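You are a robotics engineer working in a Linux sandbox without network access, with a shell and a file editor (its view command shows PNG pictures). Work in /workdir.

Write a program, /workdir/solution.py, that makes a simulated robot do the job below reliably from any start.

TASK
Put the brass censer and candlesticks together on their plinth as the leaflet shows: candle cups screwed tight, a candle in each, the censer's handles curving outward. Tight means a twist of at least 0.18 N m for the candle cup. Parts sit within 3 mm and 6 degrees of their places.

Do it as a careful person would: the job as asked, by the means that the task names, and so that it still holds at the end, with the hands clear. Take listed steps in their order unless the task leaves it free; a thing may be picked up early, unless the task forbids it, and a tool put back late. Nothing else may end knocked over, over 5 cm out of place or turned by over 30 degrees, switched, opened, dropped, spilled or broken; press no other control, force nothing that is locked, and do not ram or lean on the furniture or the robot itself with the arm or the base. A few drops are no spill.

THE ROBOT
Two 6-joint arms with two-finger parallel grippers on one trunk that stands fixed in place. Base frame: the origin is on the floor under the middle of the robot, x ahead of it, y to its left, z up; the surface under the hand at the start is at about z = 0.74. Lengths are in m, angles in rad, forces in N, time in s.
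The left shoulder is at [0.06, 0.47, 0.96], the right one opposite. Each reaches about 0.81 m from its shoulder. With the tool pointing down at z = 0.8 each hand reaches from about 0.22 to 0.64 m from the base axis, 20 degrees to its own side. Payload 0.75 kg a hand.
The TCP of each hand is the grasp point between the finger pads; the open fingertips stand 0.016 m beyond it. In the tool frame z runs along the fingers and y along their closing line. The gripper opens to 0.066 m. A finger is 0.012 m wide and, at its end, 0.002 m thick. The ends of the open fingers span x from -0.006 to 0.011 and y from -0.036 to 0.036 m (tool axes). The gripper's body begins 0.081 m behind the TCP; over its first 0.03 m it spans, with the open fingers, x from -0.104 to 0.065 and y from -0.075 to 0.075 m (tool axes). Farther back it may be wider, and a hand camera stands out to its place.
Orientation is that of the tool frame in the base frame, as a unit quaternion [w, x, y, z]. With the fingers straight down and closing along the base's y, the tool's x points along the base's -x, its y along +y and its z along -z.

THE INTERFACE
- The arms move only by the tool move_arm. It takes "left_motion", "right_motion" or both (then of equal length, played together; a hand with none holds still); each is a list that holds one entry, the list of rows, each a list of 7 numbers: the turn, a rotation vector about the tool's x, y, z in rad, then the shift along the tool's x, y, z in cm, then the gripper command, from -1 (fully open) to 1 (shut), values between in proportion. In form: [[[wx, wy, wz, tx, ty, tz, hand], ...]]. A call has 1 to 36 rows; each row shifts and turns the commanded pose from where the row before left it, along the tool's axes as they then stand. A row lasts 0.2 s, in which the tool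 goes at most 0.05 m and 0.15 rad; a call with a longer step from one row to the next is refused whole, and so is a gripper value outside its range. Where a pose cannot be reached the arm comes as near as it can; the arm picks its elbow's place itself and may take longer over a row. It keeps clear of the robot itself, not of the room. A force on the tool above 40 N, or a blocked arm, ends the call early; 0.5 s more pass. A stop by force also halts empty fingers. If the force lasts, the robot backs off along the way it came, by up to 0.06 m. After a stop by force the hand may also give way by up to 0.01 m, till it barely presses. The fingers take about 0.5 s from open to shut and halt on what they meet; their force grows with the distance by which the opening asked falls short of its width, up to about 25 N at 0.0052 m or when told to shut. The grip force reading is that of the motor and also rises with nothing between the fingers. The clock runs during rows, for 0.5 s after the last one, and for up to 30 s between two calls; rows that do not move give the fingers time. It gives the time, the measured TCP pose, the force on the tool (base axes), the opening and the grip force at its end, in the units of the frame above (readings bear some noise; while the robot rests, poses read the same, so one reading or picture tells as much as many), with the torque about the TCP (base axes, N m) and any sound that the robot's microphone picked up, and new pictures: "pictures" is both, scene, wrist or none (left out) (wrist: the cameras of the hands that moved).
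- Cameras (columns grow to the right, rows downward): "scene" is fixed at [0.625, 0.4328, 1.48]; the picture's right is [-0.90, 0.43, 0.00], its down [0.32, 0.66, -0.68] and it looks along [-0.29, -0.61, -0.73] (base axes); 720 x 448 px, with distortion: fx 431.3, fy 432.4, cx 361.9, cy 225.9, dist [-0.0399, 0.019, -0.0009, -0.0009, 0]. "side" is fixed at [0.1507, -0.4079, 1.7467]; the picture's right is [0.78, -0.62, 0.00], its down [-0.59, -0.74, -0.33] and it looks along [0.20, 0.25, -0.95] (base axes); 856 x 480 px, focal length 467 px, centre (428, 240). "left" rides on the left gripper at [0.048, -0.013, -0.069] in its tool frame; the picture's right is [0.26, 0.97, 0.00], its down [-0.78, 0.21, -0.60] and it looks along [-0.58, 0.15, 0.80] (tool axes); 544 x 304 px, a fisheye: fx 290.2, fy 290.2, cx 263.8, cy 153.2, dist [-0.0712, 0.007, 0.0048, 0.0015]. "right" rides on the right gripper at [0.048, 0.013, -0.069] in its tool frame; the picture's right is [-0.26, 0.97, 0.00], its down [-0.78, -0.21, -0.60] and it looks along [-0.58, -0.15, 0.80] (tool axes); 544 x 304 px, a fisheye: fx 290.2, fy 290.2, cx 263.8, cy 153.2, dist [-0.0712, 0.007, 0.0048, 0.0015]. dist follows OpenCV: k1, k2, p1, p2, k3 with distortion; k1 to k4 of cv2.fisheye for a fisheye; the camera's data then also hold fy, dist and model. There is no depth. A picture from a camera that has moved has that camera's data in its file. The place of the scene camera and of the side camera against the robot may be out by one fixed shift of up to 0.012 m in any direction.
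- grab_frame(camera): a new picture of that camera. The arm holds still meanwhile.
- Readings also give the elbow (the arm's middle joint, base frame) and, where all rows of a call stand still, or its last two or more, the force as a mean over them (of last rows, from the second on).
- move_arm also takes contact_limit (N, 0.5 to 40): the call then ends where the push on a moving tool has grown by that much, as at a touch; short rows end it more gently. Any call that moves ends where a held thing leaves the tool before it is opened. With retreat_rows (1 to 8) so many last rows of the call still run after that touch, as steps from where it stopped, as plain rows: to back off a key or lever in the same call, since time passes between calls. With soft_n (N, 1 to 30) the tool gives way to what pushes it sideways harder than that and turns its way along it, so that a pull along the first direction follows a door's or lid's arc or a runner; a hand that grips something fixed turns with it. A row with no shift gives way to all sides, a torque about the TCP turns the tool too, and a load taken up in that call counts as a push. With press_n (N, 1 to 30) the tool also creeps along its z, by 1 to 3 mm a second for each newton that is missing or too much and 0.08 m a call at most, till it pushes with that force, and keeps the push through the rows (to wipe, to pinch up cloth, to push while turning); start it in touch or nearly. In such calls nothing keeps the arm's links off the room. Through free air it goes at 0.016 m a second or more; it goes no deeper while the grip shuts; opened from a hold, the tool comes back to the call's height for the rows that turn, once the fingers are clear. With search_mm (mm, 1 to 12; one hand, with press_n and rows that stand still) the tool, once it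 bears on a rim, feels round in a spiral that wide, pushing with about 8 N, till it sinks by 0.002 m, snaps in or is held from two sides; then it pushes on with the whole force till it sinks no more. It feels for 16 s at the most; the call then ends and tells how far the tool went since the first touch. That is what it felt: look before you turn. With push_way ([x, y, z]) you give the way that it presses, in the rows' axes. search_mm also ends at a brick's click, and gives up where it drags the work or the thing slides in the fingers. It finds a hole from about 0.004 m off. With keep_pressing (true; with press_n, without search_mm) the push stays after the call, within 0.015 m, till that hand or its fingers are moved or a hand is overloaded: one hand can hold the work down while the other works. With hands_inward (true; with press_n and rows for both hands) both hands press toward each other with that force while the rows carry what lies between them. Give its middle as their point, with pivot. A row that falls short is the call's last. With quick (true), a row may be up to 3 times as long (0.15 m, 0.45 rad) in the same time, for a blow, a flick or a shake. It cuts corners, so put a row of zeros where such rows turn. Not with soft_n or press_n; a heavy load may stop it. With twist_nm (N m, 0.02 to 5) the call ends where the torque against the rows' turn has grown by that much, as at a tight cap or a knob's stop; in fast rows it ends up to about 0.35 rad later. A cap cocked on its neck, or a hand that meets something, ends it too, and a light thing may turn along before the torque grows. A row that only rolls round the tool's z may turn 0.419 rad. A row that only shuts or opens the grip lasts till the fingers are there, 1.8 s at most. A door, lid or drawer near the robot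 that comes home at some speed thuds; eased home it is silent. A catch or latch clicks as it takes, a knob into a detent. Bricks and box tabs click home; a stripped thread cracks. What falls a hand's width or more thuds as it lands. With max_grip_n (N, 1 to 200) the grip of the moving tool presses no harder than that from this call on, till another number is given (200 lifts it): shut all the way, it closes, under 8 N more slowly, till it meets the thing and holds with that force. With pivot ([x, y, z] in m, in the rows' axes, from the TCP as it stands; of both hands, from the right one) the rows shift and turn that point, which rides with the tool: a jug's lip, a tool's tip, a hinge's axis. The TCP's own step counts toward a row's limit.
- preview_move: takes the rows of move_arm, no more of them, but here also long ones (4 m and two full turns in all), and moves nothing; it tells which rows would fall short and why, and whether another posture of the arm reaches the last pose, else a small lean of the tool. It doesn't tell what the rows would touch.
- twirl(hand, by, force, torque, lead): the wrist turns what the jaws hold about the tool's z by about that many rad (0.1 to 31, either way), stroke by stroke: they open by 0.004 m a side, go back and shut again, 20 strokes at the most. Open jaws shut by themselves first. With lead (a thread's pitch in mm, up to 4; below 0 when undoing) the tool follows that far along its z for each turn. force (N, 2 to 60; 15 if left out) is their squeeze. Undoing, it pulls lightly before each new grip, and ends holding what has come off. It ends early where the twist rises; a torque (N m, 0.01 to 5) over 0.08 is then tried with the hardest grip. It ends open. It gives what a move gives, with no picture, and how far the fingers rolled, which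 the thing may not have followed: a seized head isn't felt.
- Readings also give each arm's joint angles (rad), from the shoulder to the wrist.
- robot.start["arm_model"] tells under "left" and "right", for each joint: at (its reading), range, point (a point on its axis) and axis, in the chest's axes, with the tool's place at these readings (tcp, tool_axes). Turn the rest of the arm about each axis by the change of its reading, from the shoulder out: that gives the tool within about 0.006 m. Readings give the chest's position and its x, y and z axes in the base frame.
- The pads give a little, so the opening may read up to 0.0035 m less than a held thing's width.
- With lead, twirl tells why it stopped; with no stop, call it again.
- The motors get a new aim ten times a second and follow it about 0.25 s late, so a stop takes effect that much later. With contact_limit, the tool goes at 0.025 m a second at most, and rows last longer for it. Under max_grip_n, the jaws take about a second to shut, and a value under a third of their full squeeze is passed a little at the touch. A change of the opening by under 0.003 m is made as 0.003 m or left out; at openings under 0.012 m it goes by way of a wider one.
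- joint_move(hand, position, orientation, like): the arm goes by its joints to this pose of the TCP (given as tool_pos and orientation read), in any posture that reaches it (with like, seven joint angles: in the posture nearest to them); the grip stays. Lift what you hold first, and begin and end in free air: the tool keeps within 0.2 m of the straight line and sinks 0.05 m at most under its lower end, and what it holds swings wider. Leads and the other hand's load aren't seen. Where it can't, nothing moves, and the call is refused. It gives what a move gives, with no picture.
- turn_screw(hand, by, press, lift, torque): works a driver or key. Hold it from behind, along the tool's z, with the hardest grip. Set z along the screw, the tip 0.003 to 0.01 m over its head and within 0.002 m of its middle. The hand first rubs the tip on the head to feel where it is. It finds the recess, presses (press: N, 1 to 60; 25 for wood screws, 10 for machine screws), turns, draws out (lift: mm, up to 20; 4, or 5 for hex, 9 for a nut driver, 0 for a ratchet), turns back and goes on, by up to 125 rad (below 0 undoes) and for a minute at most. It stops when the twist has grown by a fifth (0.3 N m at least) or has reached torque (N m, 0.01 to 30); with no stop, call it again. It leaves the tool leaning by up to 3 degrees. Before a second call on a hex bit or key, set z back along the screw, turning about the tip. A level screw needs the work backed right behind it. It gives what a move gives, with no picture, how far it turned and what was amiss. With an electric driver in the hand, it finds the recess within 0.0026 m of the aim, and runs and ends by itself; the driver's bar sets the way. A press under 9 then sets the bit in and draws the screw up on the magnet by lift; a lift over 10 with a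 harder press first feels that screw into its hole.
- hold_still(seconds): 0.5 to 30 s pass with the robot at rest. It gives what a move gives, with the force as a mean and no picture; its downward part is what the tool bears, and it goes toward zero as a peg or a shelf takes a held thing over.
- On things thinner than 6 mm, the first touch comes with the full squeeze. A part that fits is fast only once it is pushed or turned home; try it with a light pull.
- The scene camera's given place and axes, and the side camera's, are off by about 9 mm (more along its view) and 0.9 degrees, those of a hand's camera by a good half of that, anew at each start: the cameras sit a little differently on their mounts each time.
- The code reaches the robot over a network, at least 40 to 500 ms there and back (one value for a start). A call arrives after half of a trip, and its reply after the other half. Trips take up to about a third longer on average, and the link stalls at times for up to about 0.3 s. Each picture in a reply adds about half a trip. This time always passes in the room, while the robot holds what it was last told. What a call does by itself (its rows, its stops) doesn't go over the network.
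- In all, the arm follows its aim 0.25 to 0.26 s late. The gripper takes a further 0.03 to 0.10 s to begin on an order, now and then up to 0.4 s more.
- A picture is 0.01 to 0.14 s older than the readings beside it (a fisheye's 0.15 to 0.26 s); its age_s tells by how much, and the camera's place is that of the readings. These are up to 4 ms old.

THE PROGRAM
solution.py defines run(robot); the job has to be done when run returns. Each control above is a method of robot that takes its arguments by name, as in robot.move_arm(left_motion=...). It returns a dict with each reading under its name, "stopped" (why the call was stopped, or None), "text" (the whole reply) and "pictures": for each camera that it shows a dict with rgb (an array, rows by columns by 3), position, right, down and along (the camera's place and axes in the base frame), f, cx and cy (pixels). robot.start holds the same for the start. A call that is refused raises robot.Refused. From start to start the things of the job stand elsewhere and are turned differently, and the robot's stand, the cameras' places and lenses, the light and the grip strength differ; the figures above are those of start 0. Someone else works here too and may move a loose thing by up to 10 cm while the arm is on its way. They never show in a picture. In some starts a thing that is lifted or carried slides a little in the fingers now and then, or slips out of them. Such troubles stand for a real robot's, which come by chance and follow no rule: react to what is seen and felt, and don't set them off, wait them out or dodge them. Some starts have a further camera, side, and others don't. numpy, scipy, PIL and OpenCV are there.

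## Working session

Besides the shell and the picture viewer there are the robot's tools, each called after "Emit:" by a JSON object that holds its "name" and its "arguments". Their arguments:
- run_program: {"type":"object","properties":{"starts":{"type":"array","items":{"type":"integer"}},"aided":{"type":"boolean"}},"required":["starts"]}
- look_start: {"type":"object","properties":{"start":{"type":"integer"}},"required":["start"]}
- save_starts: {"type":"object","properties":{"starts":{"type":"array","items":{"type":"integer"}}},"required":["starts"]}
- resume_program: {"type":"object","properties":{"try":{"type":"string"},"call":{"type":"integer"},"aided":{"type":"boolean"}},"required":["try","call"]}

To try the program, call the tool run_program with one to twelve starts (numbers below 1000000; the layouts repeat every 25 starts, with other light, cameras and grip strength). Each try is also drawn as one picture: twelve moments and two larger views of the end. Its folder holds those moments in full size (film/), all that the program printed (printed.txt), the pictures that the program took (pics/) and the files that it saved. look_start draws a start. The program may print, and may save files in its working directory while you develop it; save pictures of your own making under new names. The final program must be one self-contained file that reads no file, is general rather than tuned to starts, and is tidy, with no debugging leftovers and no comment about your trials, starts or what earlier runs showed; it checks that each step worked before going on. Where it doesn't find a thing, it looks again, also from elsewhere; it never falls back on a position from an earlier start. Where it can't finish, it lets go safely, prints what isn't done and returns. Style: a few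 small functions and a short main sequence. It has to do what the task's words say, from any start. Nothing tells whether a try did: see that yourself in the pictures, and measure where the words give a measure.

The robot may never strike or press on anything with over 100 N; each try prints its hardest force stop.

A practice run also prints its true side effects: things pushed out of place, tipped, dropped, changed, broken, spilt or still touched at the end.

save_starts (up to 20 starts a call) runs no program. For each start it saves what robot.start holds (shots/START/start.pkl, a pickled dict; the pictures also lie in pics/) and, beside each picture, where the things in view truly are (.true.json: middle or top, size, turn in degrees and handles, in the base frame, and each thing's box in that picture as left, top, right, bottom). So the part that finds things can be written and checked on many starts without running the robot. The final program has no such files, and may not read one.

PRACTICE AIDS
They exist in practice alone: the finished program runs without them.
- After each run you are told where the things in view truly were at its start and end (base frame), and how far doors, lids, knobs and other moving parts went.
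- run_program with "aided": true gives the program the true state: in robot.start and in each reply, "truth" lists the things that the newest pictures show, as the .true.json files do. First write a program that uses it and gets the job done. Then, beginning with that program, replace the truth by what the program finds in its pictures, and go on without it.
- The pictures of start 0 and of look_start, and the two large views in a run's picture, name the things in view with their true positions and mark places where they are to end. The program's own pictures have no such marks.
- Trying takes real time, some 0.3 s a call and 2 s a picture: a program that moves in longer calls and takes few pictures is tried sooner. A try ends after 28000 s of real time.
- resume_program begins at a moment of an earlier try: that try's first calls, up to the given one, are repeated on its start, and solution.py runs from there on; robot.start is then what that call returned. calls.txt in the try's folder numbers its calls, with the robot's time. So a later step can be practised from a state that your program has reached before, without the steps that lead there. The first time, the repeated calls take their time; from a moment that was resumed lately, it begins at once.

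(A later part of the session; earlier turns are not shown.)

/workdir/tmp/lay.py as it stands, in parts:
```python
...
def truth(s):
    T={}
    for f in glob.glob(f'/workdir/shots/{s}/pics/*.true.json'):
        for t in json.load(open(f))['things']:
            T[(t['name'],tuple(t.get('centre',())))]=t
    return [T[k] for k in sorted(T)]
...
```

```bash
cd /workdir; ls runs runs/003_start0 | head -30; cut -c1-400 runs/003_start0/printed.txt | head -80
```

```text
runs:
003_start0

runs/003_start0:
calls.txt
film
film.png
log.pkl
pics
printed.txt
solution.py
[{'name': 'rosewood plinth', 'centre': [0.454, -0.192, 0.753], 'size': [0.314, 0.112, 0.026], 'yaw': -100.0, 'tilt': 0, 'foot_top_z': [0.74, 0.766]}, {'name': 'candlestick foot', 'centre': [0.321, 0.184, 0.796], 'size': [0.05, 0.05, 0.104], 'yaw': -92.0, 'tilt': 0, 'foot_top_z': [0.744, 0.848]}, {'name': 'candlestick stem', 'centre': [0.497, 0.201, 0.772], 'size': [0.028, 0.028, 0.056], 'yaw': -92
0 right 1.5 [ 0.38 -0.3   0.95] err [1.5 1.1 6.2] [ 0.34 -0.34  0.  ] [1.7, 0.8, 5.4] None
clock: 1.5
left_tool_pos: [0.3528, 0.0275, 0.9583]
left_orientation: [-0.004, 0.0, 1.0, 0.004]
left_contact_force: [7.5, -11.2, 5.1]
left_mean force: [8.3, -12.15, 4.49]
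left_moment: [0.27, 0.07, 0.01]
left_gripper_width: 0.0659
left_finger_force: 0.2
left_joint angles: [0.986, 0.67, 0.0, 0.901, 0.002, 1.583, 0.984]
left_elbow: [0.189, 0.276, 1.158]
right_tool_pos: [0.3815, -0.2989, 0.9562]
right_orientation: [0.003, 0.0, 1.0, 0.003]
right_contact_force: [1.7, 0.8, 5.4]
right_mean force: [1.97, 0.31, 4.9]
right_moment: [-0.07, 0.32, -0.01]
right_gripper_width: 0.0659
right_finger_force: 0.1
right_joint angles: [0.487, 0.066, 0.0, 1.841, 0.003, 1.223, 0.485]
right_elbow: [0.1299, -0.4331, 1.255]
right joints allow a turn about the tool's z of: [2.443, -3.491]
chest position: [0.0001, 0.0, 0.96]
chest axes: [[1.0, 0.0, 0.0], [0.0, 1.0, 0.0], [0.0, 0.0, 1.0]]
1 right 2.9 [ 0.38 -0.3   0.95] err [1.3 1.  5.8] [ 0.46 -0.34  0.  ] [1.3, 0.5, 4.4] None
2 right 4.3 [ 0.38 -0.3   0.95] err [1.1 1.  5.4] [ 0.34 -0.34  0.  ] [0.4, 0.5, 4.4] None
3 right 5.6 [ 0.38 -0.3   0.95] err [0.9 0.9 5.1] [ 0.34 -0.34  0.  ] [-0.1, 0.1, 3.5] None
4 right 7.0 [ 0.381 -0.3    0.95 ] err [0.8 1.2 4. ] [ 0.34 -0.46  0.  ] [-3.9, -0.5, 1.9] None
5 right 8.4 [ 0.382 -0.3    0.95 ] err [-0.2  1.2  3.8] [ 0.34 -0.46  0.  ] [-3.6, -1.9, 1.0] None
6 right 9.9 [ 0.383 -0.3    0.95 ] err [-1.1  0.8  2.9] [ 0.34 -0.34  0.  ] [-7.8, -4.1, -2.5] None
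7 right 11.4 [ 0.384 -0.3    0.95 ] err [-1.8  0.7  2.6] [ 0.34 -0.23  0.  ] [-8.6, -3.3, -1.9] None
8 right 12.9 [ 0.385 -0.3    0.95 ] err [-1.8 -0.2  2.2] [ 0.34 -0.23  0.  ] [-9.9, -4.9, -2.7] None
9 right 14.4 [ 0.386 -0.3    0.95 ] err [-2.4 -0.1  2.4] [ 0.34 -0.23  0.  ] [-8.4, -3.1, -1.2] None
10 right 15.8 [ 0.385 -0.3    0.95 ] err [-1.2  0.1  2.4] [ 0.34 -0.34  0.  ] [-7.9, -3.7, -2.0] None
11 right 17.4 [ 0.384 -0.3    0.95 ] err [-0.1  0.2  2.5] [ 0.34 -0.34  0.  ] [-3.8, -2.7, 0.6] None
12 right 18.9 [ 0.383 -0.3    0.95 ] err [0.9 0.2 2.5] [ 0.34 -0.34  0.  ] [-1.1, -1.7, 1.7] None
13 right 20.4 [ 0.382 -0.3    0.95 ] err [1.8 0.2 2.3] [ 0.34 -0.23  0.  ] [1.5, 0.8, 2.1] None
14 right 21.9 [ 0.381 -0.3    0.95 ] err [2.2 0.6 2.1] [ 0.23 -0.23  0.  ] [3.6, 1.4, 2.2] None
15 right 23.3 [ 0.38 -0.3   0.95] err [1.8 0.2 0.7] [0.11 0.11 0.  ] [6.4, 3.7, 2.9] None
16 right 24.8 [ 0.38  -0.299  0.95 ] err [ 1.3 -0.4  0.5] [0.11 0.11 0.  ] [3.5, 1.1, 1.9] None
17 right 26.2 [ 0.38  -0.298  0.95 ] err [ 0.7 -0.8  0.3] [0.11 0.11 0.  ] [3.5, 0.6, 1.6] None
18 right 27.7 [ 0.38  -0.297  0.95 ] err [ 0.2 -0.6  0.1] [0.11 0.11 0.  ] [0.6, -1.3, -0.1] None
19 right 29.3 [ 0.38  -0.296  0.95 ] err [ 0.1 -1.1  0.2] [0.11 0.11 0.  ] [-3.2, -1.7, -0.1] None
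20 right 30.7 [ 0.38  -0.295  0.95 ] err [-0.2 -1.2  0.7] [0.11 0.11 0.  ] [-6.4, -4.1, -1.8] None
21 right 32.2 [ 0.38  -0.294  0.95 ] err [-0.6 -1.1  0.7] [0.11 0.   0.  ] [-6.0, -4.3, -2.1] None
22 right 33.7 [ 0.38  -0.295  0.95 ] err [-0.4  0.1  0.9] [0.11 0.   0.  ] [-3.5, -1.7, -1.0] None
23 right 35.2 [ 0.38  -0.296  0.95 ] err [ 0.2 -0.1  0.9] [0.11 0.   0.  ] [1.1, 1.0, 1.6] None
24 right 36.7 [ 0.38  -0.297  0.95 ] err [0.3 0.2 0.6] [0.11 0.   0.  ] [2.0, 1.8, 1.6] None
25 right 38.1 [ 0.38  -0.298  0.95 ] err [0.5 0.6 0.4] [0.11 0.   0.  ] [2.6, 2.3, 2.0] None
26 right 39.6 [ 0.38  -0.299  0.95 ] err [0.5 1.5 0.3] [0.11 0.   0.  ] [2.1, 2.4, 0.8] None
27 right 41.1 [ 0.38 -0.3   0.95] err [0.9 1.  0.2] [0.11 0.11 0.  ] [6.4, 4.6, 3.2] None
28 right 42.5 [ 0.38  -0.3    0.951] err [ 0.7  0.9 -0.9] [0.11 0.11 0.  ] [1.8, 1.2, 0.1] None
29 right 44.1 [ 0.38  -0.3    0.952] err [ 0.7  0.9 -1.9] [0.11 0.11 0.  ] [1.2, 0.1, -1.4] None
30 right 45.5 [ 0.38  -0.3    0.953] err [ 0.3  0.8 -2.5] [0.   0.23 0.  ] [0.9, 0.1, -2.6] None
31 right 47.0 [ 0.38  -0.3    0.954] err [-0.4  0.3 -3.6] [-0.11  0.46  0.  ] [-3.3, -1.2, -4.6] None
32 right 48.5 [ 0.38  -0.3    0.955] err [-0.8  0.1 -4.3] [-0.23  0.57  0.  ] [-3.0, -1.3, -5.9] None
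33 right 49.9 [ 0.38  -0.3    0.956] err [-0.5  0.1 -4.8] [-0.23  0.46  0.  ] [-0.1, -0.9, -4.3] None
34 right 51.5 [ 0.38  -0.3    0.955] err [-0.4  0.1 -3.5] [-0.23  0.46  0.  ] [-0.1, 0.8, -2.5] None
35 right 53.0 [ 0.38  -0.3    0.954] err [-0.1  0.1 -2.4] [-0.11  0.46  0.  ] [4.9, 3.3, 1.9] None
36 right 54.4 [ 0.38  -0.3    0.953] err [ 0.   0.3 -1.6] [-0.11  0.34  0.  ] [7.8, 4.6, 2.3] None
37 right 55.9 [ 0.38  -0.3    0.952] err [-0.1  0.2 -0.8] [0.   0.34 0.  ] [6.9, 3.1, 2.8] None
38 right 57.4 [ 0.38  -0.3    0.951] err [0.4 0.3 0. ] [0.   0.11 0.  ] [5.2, 2.7, 2.6] None
39 right 58.9 [ 0.38 -0.3   0.95] err [0.9 0.5 0.6] [0.11 0.   0.  ] [6.5, 3.3, 3.9] None
40 right 61.0 [ 0.45 -0.19  0.95] err [-0.2 -2.   0.8] [ 0.23 -0.11  0.  ] [-12.9, -9.7, -4.1] None
41 right 63.3 [ 0.45 -0.19  0.9 ] err [2.2 0.5 5.1] [ 0.26 -0.39 -0.27] [2.4, 2.7, 4.0] None
42 right 65.6 [ 0.45 -0.19  0.85] err [2.3 1.  4.6] [-0.01 -0.16 -0.55] [-0.4, -0.6, 4.1] None
43 right 69.2 [ 0.45 -0.19  0.82] err [2.7 0.9 5.8] [ 0.06 -0.58 -0.21] [2.5, 1.8, 4.9] None
44 right 71.3 [ 0.43 -0.3   0.82] err [-1.8  0.7 -7.6] [-0.38  0.86 -0.3 ] [12.9, 5.4, -4.4] None
45 right 73.8 [ 0.47 -0.09  0.82] err [2.3 0.  2.3] [-0.14 -0.29 -0.38] [-13.3, -13.0, 0.6] None
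46 right 76.3 [ 0.42 -0.19  0.9 ] err [ -0.5   0.7 -12.6] [-1.03  0.88  0.11] [13.9, 9.5, -2.8] None
47 right 78.1 [ 0.42 -0.19  1.  ] err [-1.3  0.8 -3.5] [-0.66  0.13  0.18] [-12.5, -7.6, -6.4] None
48 right 81.2 [ 0.4  -0.53  1.  ] err [ 1.1  2.1 -7.1] [0.72 0.96 0.04] [14.8, -1.1, 0.9] None
49 right 83.1 [ 0.4  -0.53  0.9 ] err [ 1.1  1.  -5.3] [ 0.7   0.73 -0.01] [10.2, -0.9, 1.0] None
50 right 85.0 [ 0.39 -0.55  0.85] err [-0.3  2.3 -7.4] [ 0.8   0.8  -0.11] [11.2, -1.9, -3.7] None
51 right 88.7 [ 0.39 -0.55  0.84] err [1.1 1.  1. ] [ 0.49 -0.16 -0.  ] [4.3, -2.5, 2.3] None
52 right 92.4 [ 0.39 -0.55  0.84] err [-0.3  1.8  1.6] [ 0.38 -0.45 -0.34] [-12.4, 2.6, 0.8] None
53 right 94.4 [ 0.325 -0.45   0.84 ] err [-0.2  2.1 -2.2] [ 0.34  0.8  -0.34] [11.0, 0.1, -3.6] None
54 right 97.3 [ 0.325 -0.45   0.84 ] err [-0.2  1.3 -1.7] [ 0.13  0.47 -0.51] [5.5, -0.4, -2.8] None
55 right 99.4 [ 0.44 -0.45  0.85] err [-2.5  0.8  2.6] [ 0.49 -0.16 -0.32] [-11.8, -0.8, -0.4] None
56 right 103.1 [ 0.42 -0.45  0.85] err [ 0.3  0.7 -5.5] [0.34 0.92 0.34] [10.0, 0.5, -5.4] None
```

View /workdir/runs/003_start0/film.png

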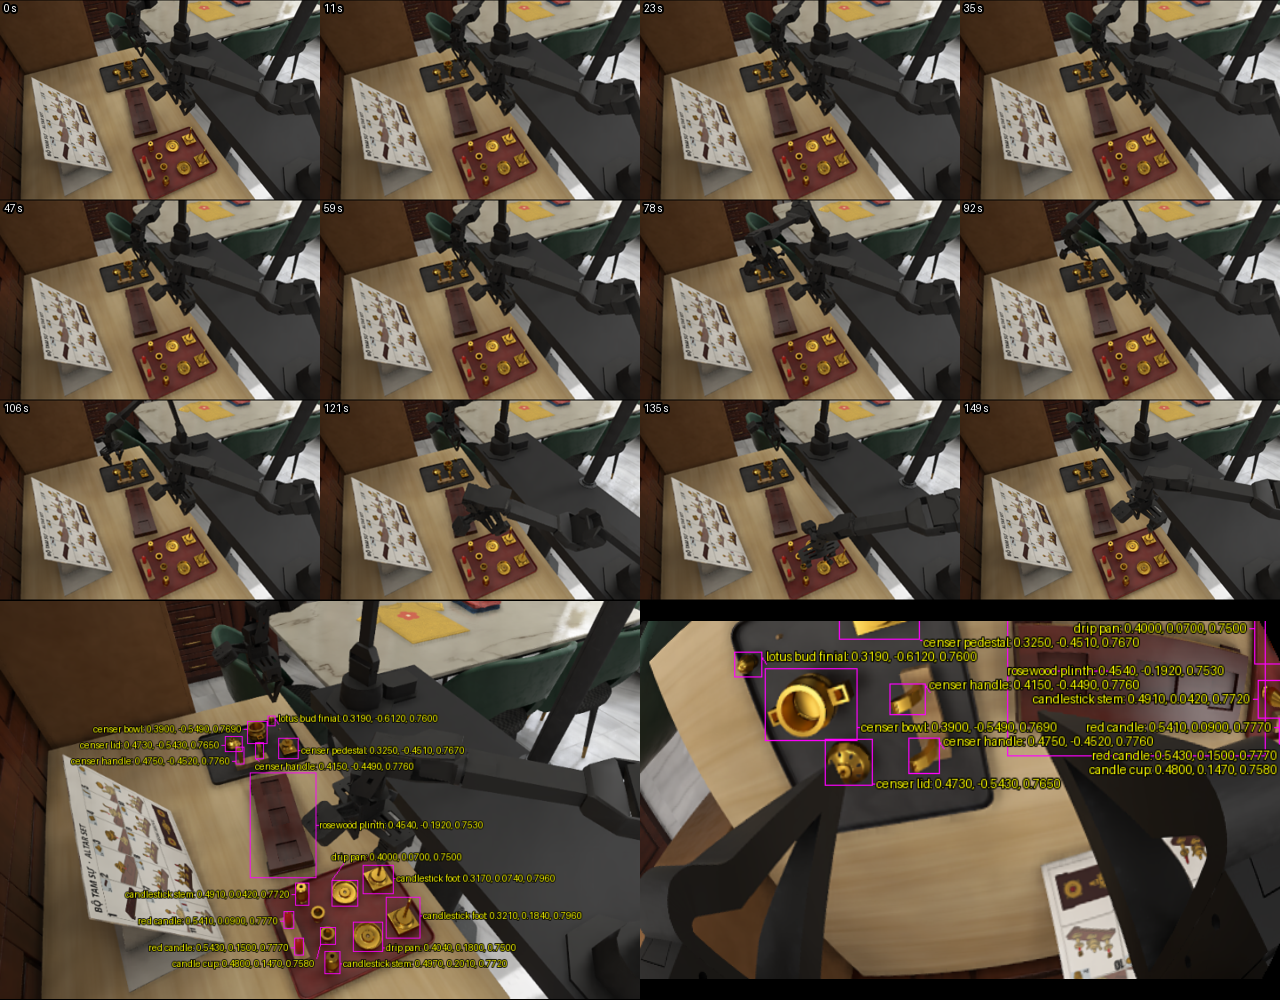

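```bash
cd /workdir && cat > tmp/util.py <<'E'
import pickle,cv2,numpy as np
def mont(ims,cols,out='/workdir/tmp/a.png'):
    ims=list(ims)
    while len(ims)%cols: ims.append(ims[0]*0)
    cv2.imwrite(out,np.vstack([np.hstack(ims[i:i+cols]) for i in range(0,len(ims),cols)]))
def bgr(p,label='',sc=1,gam=1):
    im=np.ascontiguousarray(p['rgb'][...,::-1])
    if gam!=1: im=(255*(im/255.)**gam).astype(np.uint8)
    if sc!=1: im=cv2.resize(im,None,fx=sc,fy=sc,interpolation=cv2.INTER_CUBIC if sc>1 else cv2.INTER_AREA)
    cv2.putText(im,str(label),(3,14),0,0.5,(0,255,255)); return im
E
python3 - <<'E'
import sys; sys.path.insert(0,'/workdir/tmp')
from util import *
L=pickle.load(open('/workdir/runs/003_start0/log.pkl','rb'))
mont([bgr(L[i]['pictures'][L[i]['hand']],i) for i in (40,42,43,46,48,49,50,51,52,53,54,55,56,57,58)],3)
mont([bgr(L[i]['pictures'][L[i]['hand']],i) for i in (64,66,67,68,69,71,72,73,74)],3,'/workdir/tmp/b.png')
E
```

```text
(no output)
```

View /workdir/tmp/a.png

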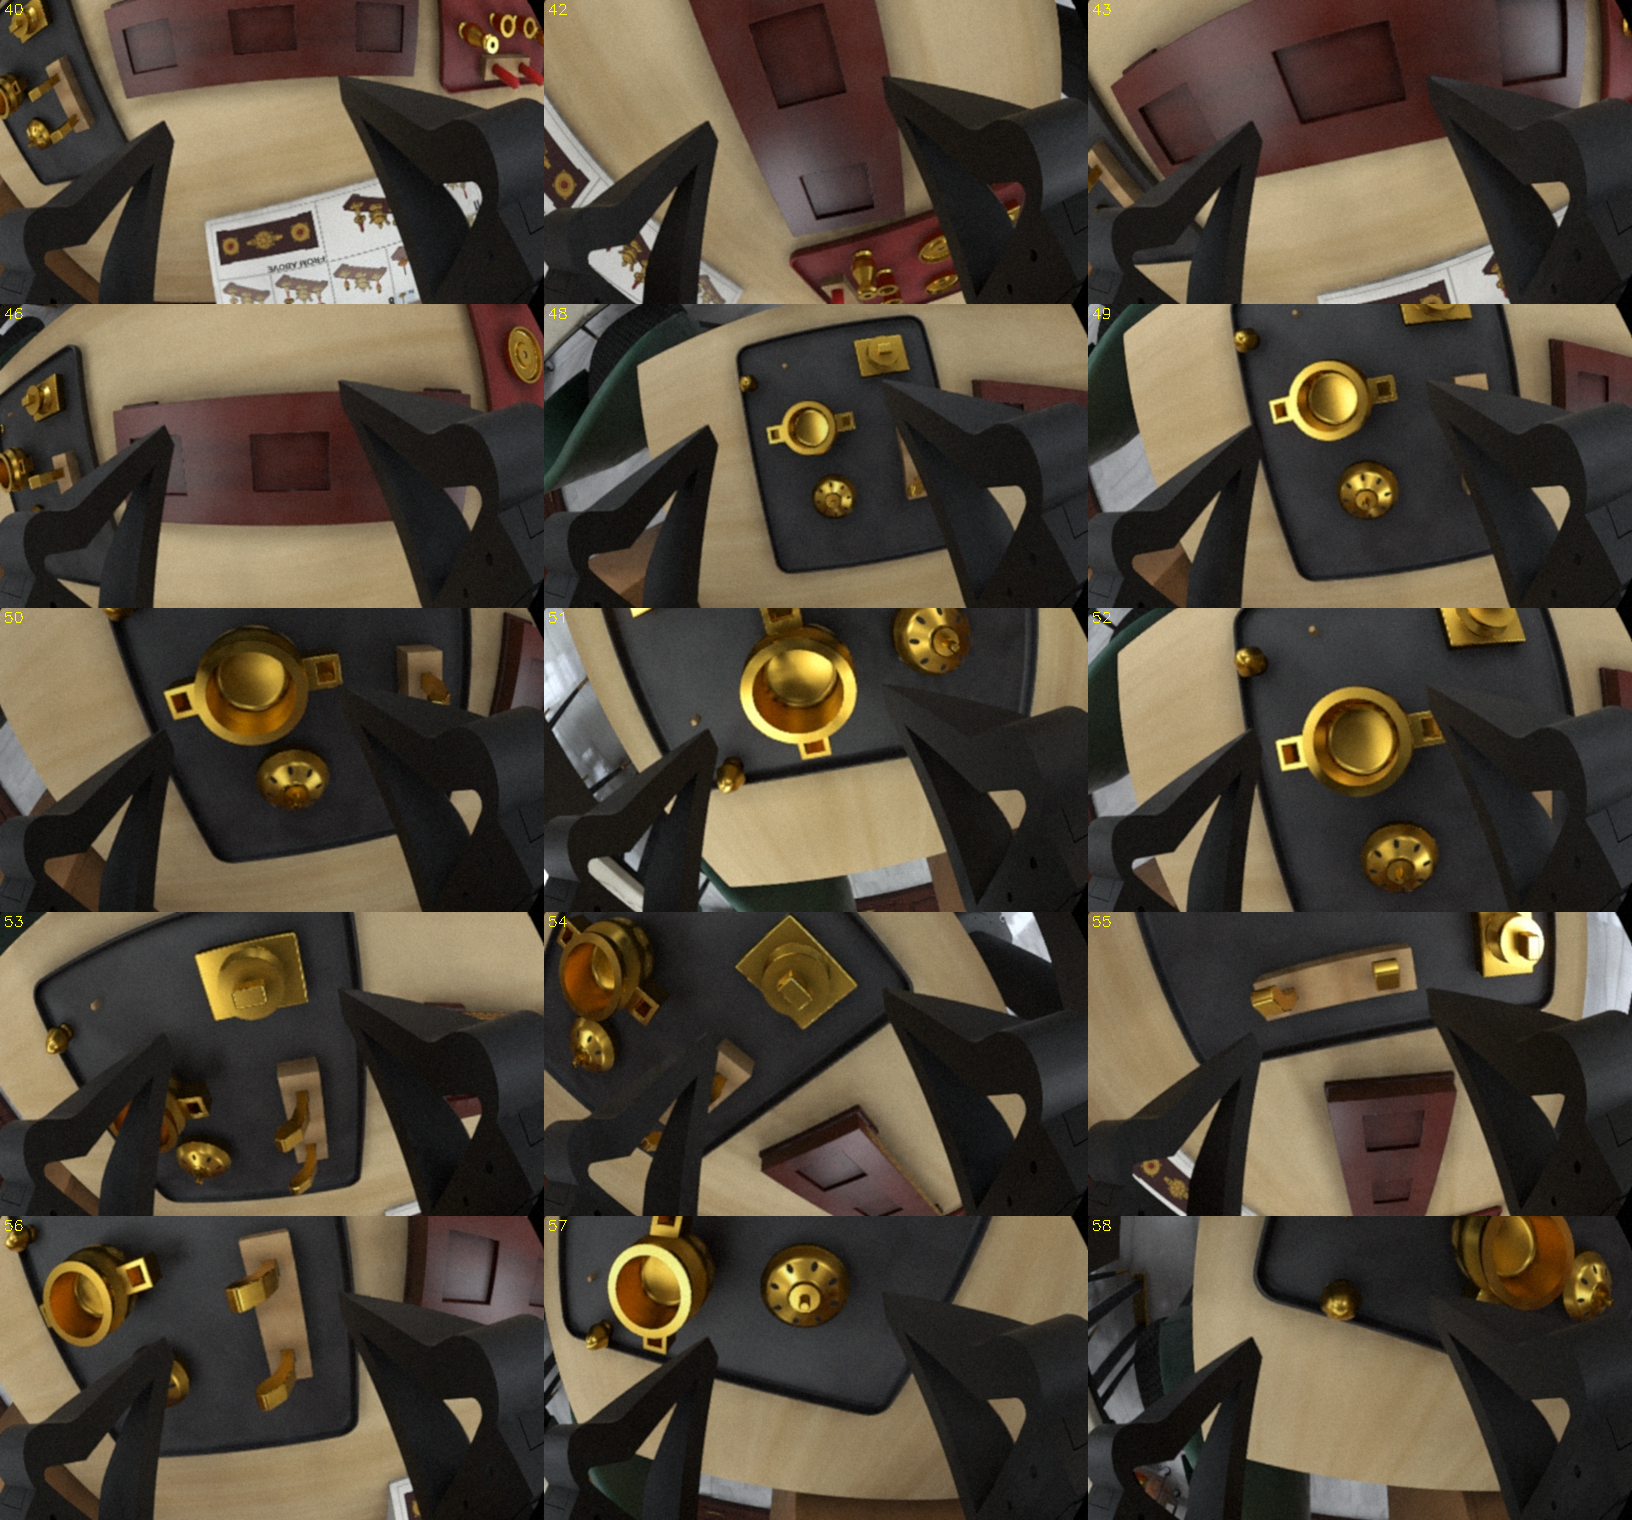

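View /workdir/tmp/b.png

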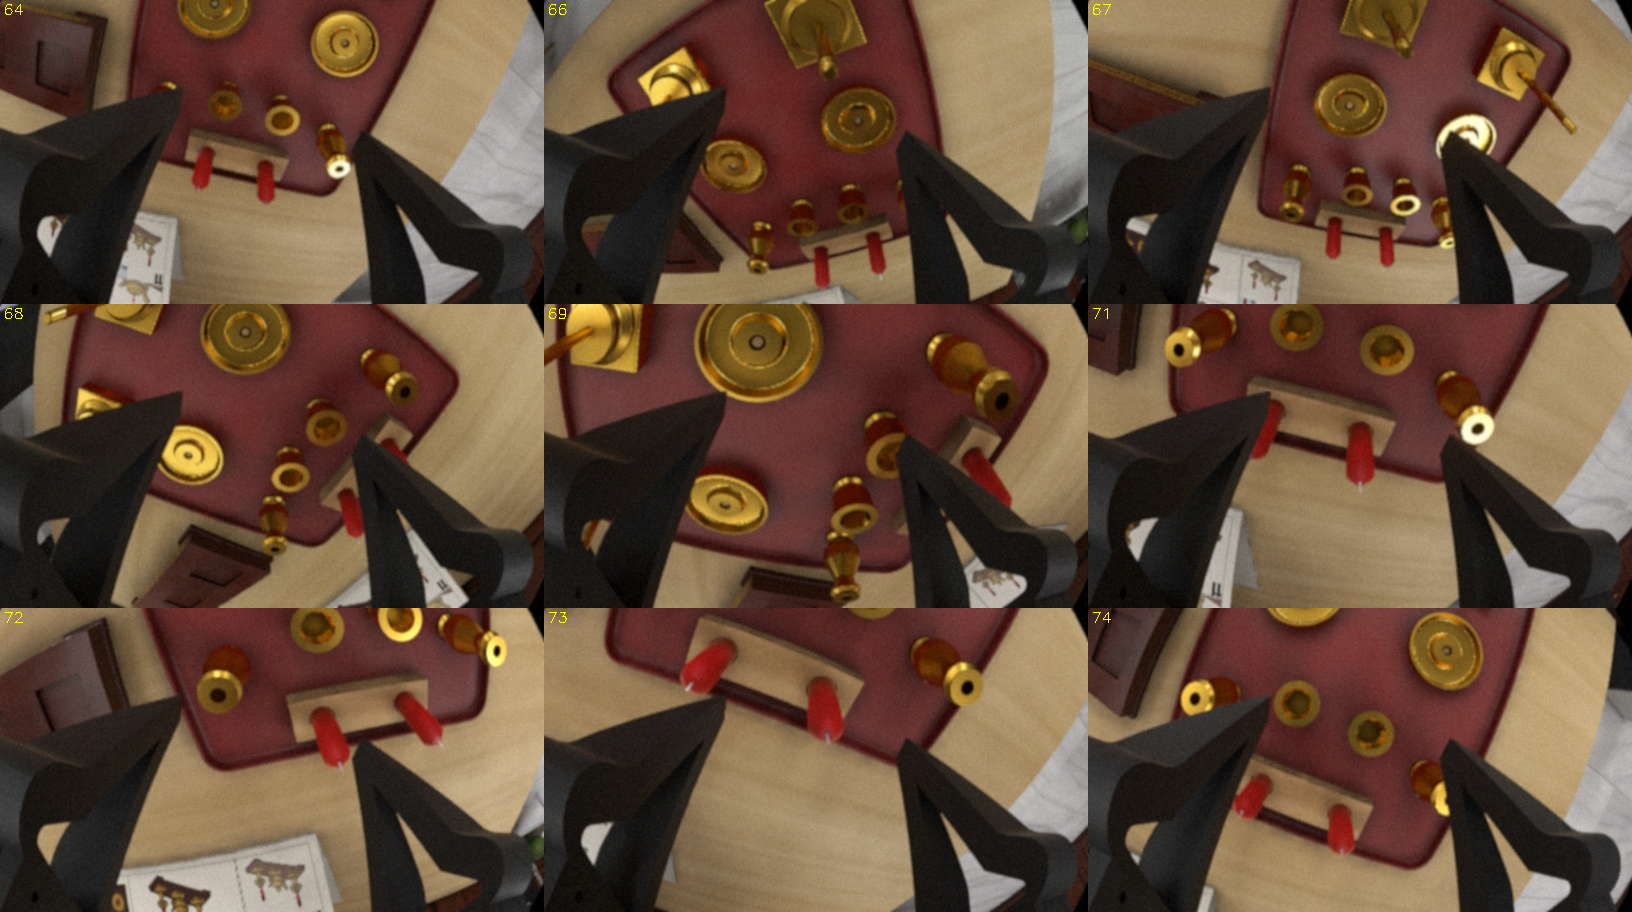

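```bash
cd /workdir && cat >> tmp/util.py <<'E'
def crop(p,cx,cy,w=70,sc=5,gam=0.7,label=''):
    im=cv2.getRectSubPix(np.ascontiguousarray(p['rgb'][...,::-1]),(2*w,2*w),(cx-.5,cy-.5))
    im=(255*(im/255.)**gam).astype(np.uint8)
    im=cv2.resize(im,(400,400),interpolation=cv2.INTER_CUBIC)
    cv2.putText(im,str(label),(3,14),0,0.5,(0,255,255)); return im
def proj(p,X):
    R=np.array([p['right'],p['down'],p['along']]);c=(X-p['position'])@R.T
    r=np.hypot(c[:,0],c[:,1]);th=np.arctan2(r,c[:,2]);k=p['dist']
    d=th*(1+k[0]*th**2+k[1]*th**4+k[2]*th**6+k[3]*th**8)
    return c[:,:2]*(d/r)[:,None]*[p['f'],p['fy']]+[p['cx'],p['cy']]
E
python3 - <<'E'
import sys; sys.path.insert(0,'/workdir/tmp')
from util import *
from lay import truth
L=pickle.load(open('/workdir/runs/003_start0/log.pkl','rb'))
P=lambda i:L[i]['pictures'][L[i]['hand']]
mont([crop(P(i),x,y,w,label=i) for i,x,y,w in [(53,252,66,66),(54,252,62,66),(55,425,35,45),(56,100,75,66),(54,65,60,60),(53,203,250,35),(57,260,70,50),(53,58,128,25),(56,255,70,40),(56,275,165,40),(69,425,70,55),(69,305,230,65),(69,180,200,50),(67,440,80,60),(69,55,30,55),(72,340,125,55)]],4)
ims=[]
for i in (40,46,48,50,55,64,67,74,69):
    im=bgr(P(i),i)
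    for t in truth(0):
        a=np.radians(t['yaw']);R=np.array([[np.cos(a),-np.sin(a),0],[np.sin(a),np.cos(a),0],[0,0,1]])
        c=np.array([[1,1,1],[1,-1,1],[-1,-1,1],[-1,1,1],[1,1,1]])*np.array(t['size'])/2@R.T+t['centre']
        c=np.vstack([np.linspace(c[k],c[k+1],10) for k in range(4)])
        u=proj(P(i),c)
        if abs(u).max()<900: cv2.polylines(im,[np.int32(u)],True,(0,255,0))
    ims.append(im)
mont(ims,3,'/workdir/tmp/b.png')
E
```

```text
(no output)
```

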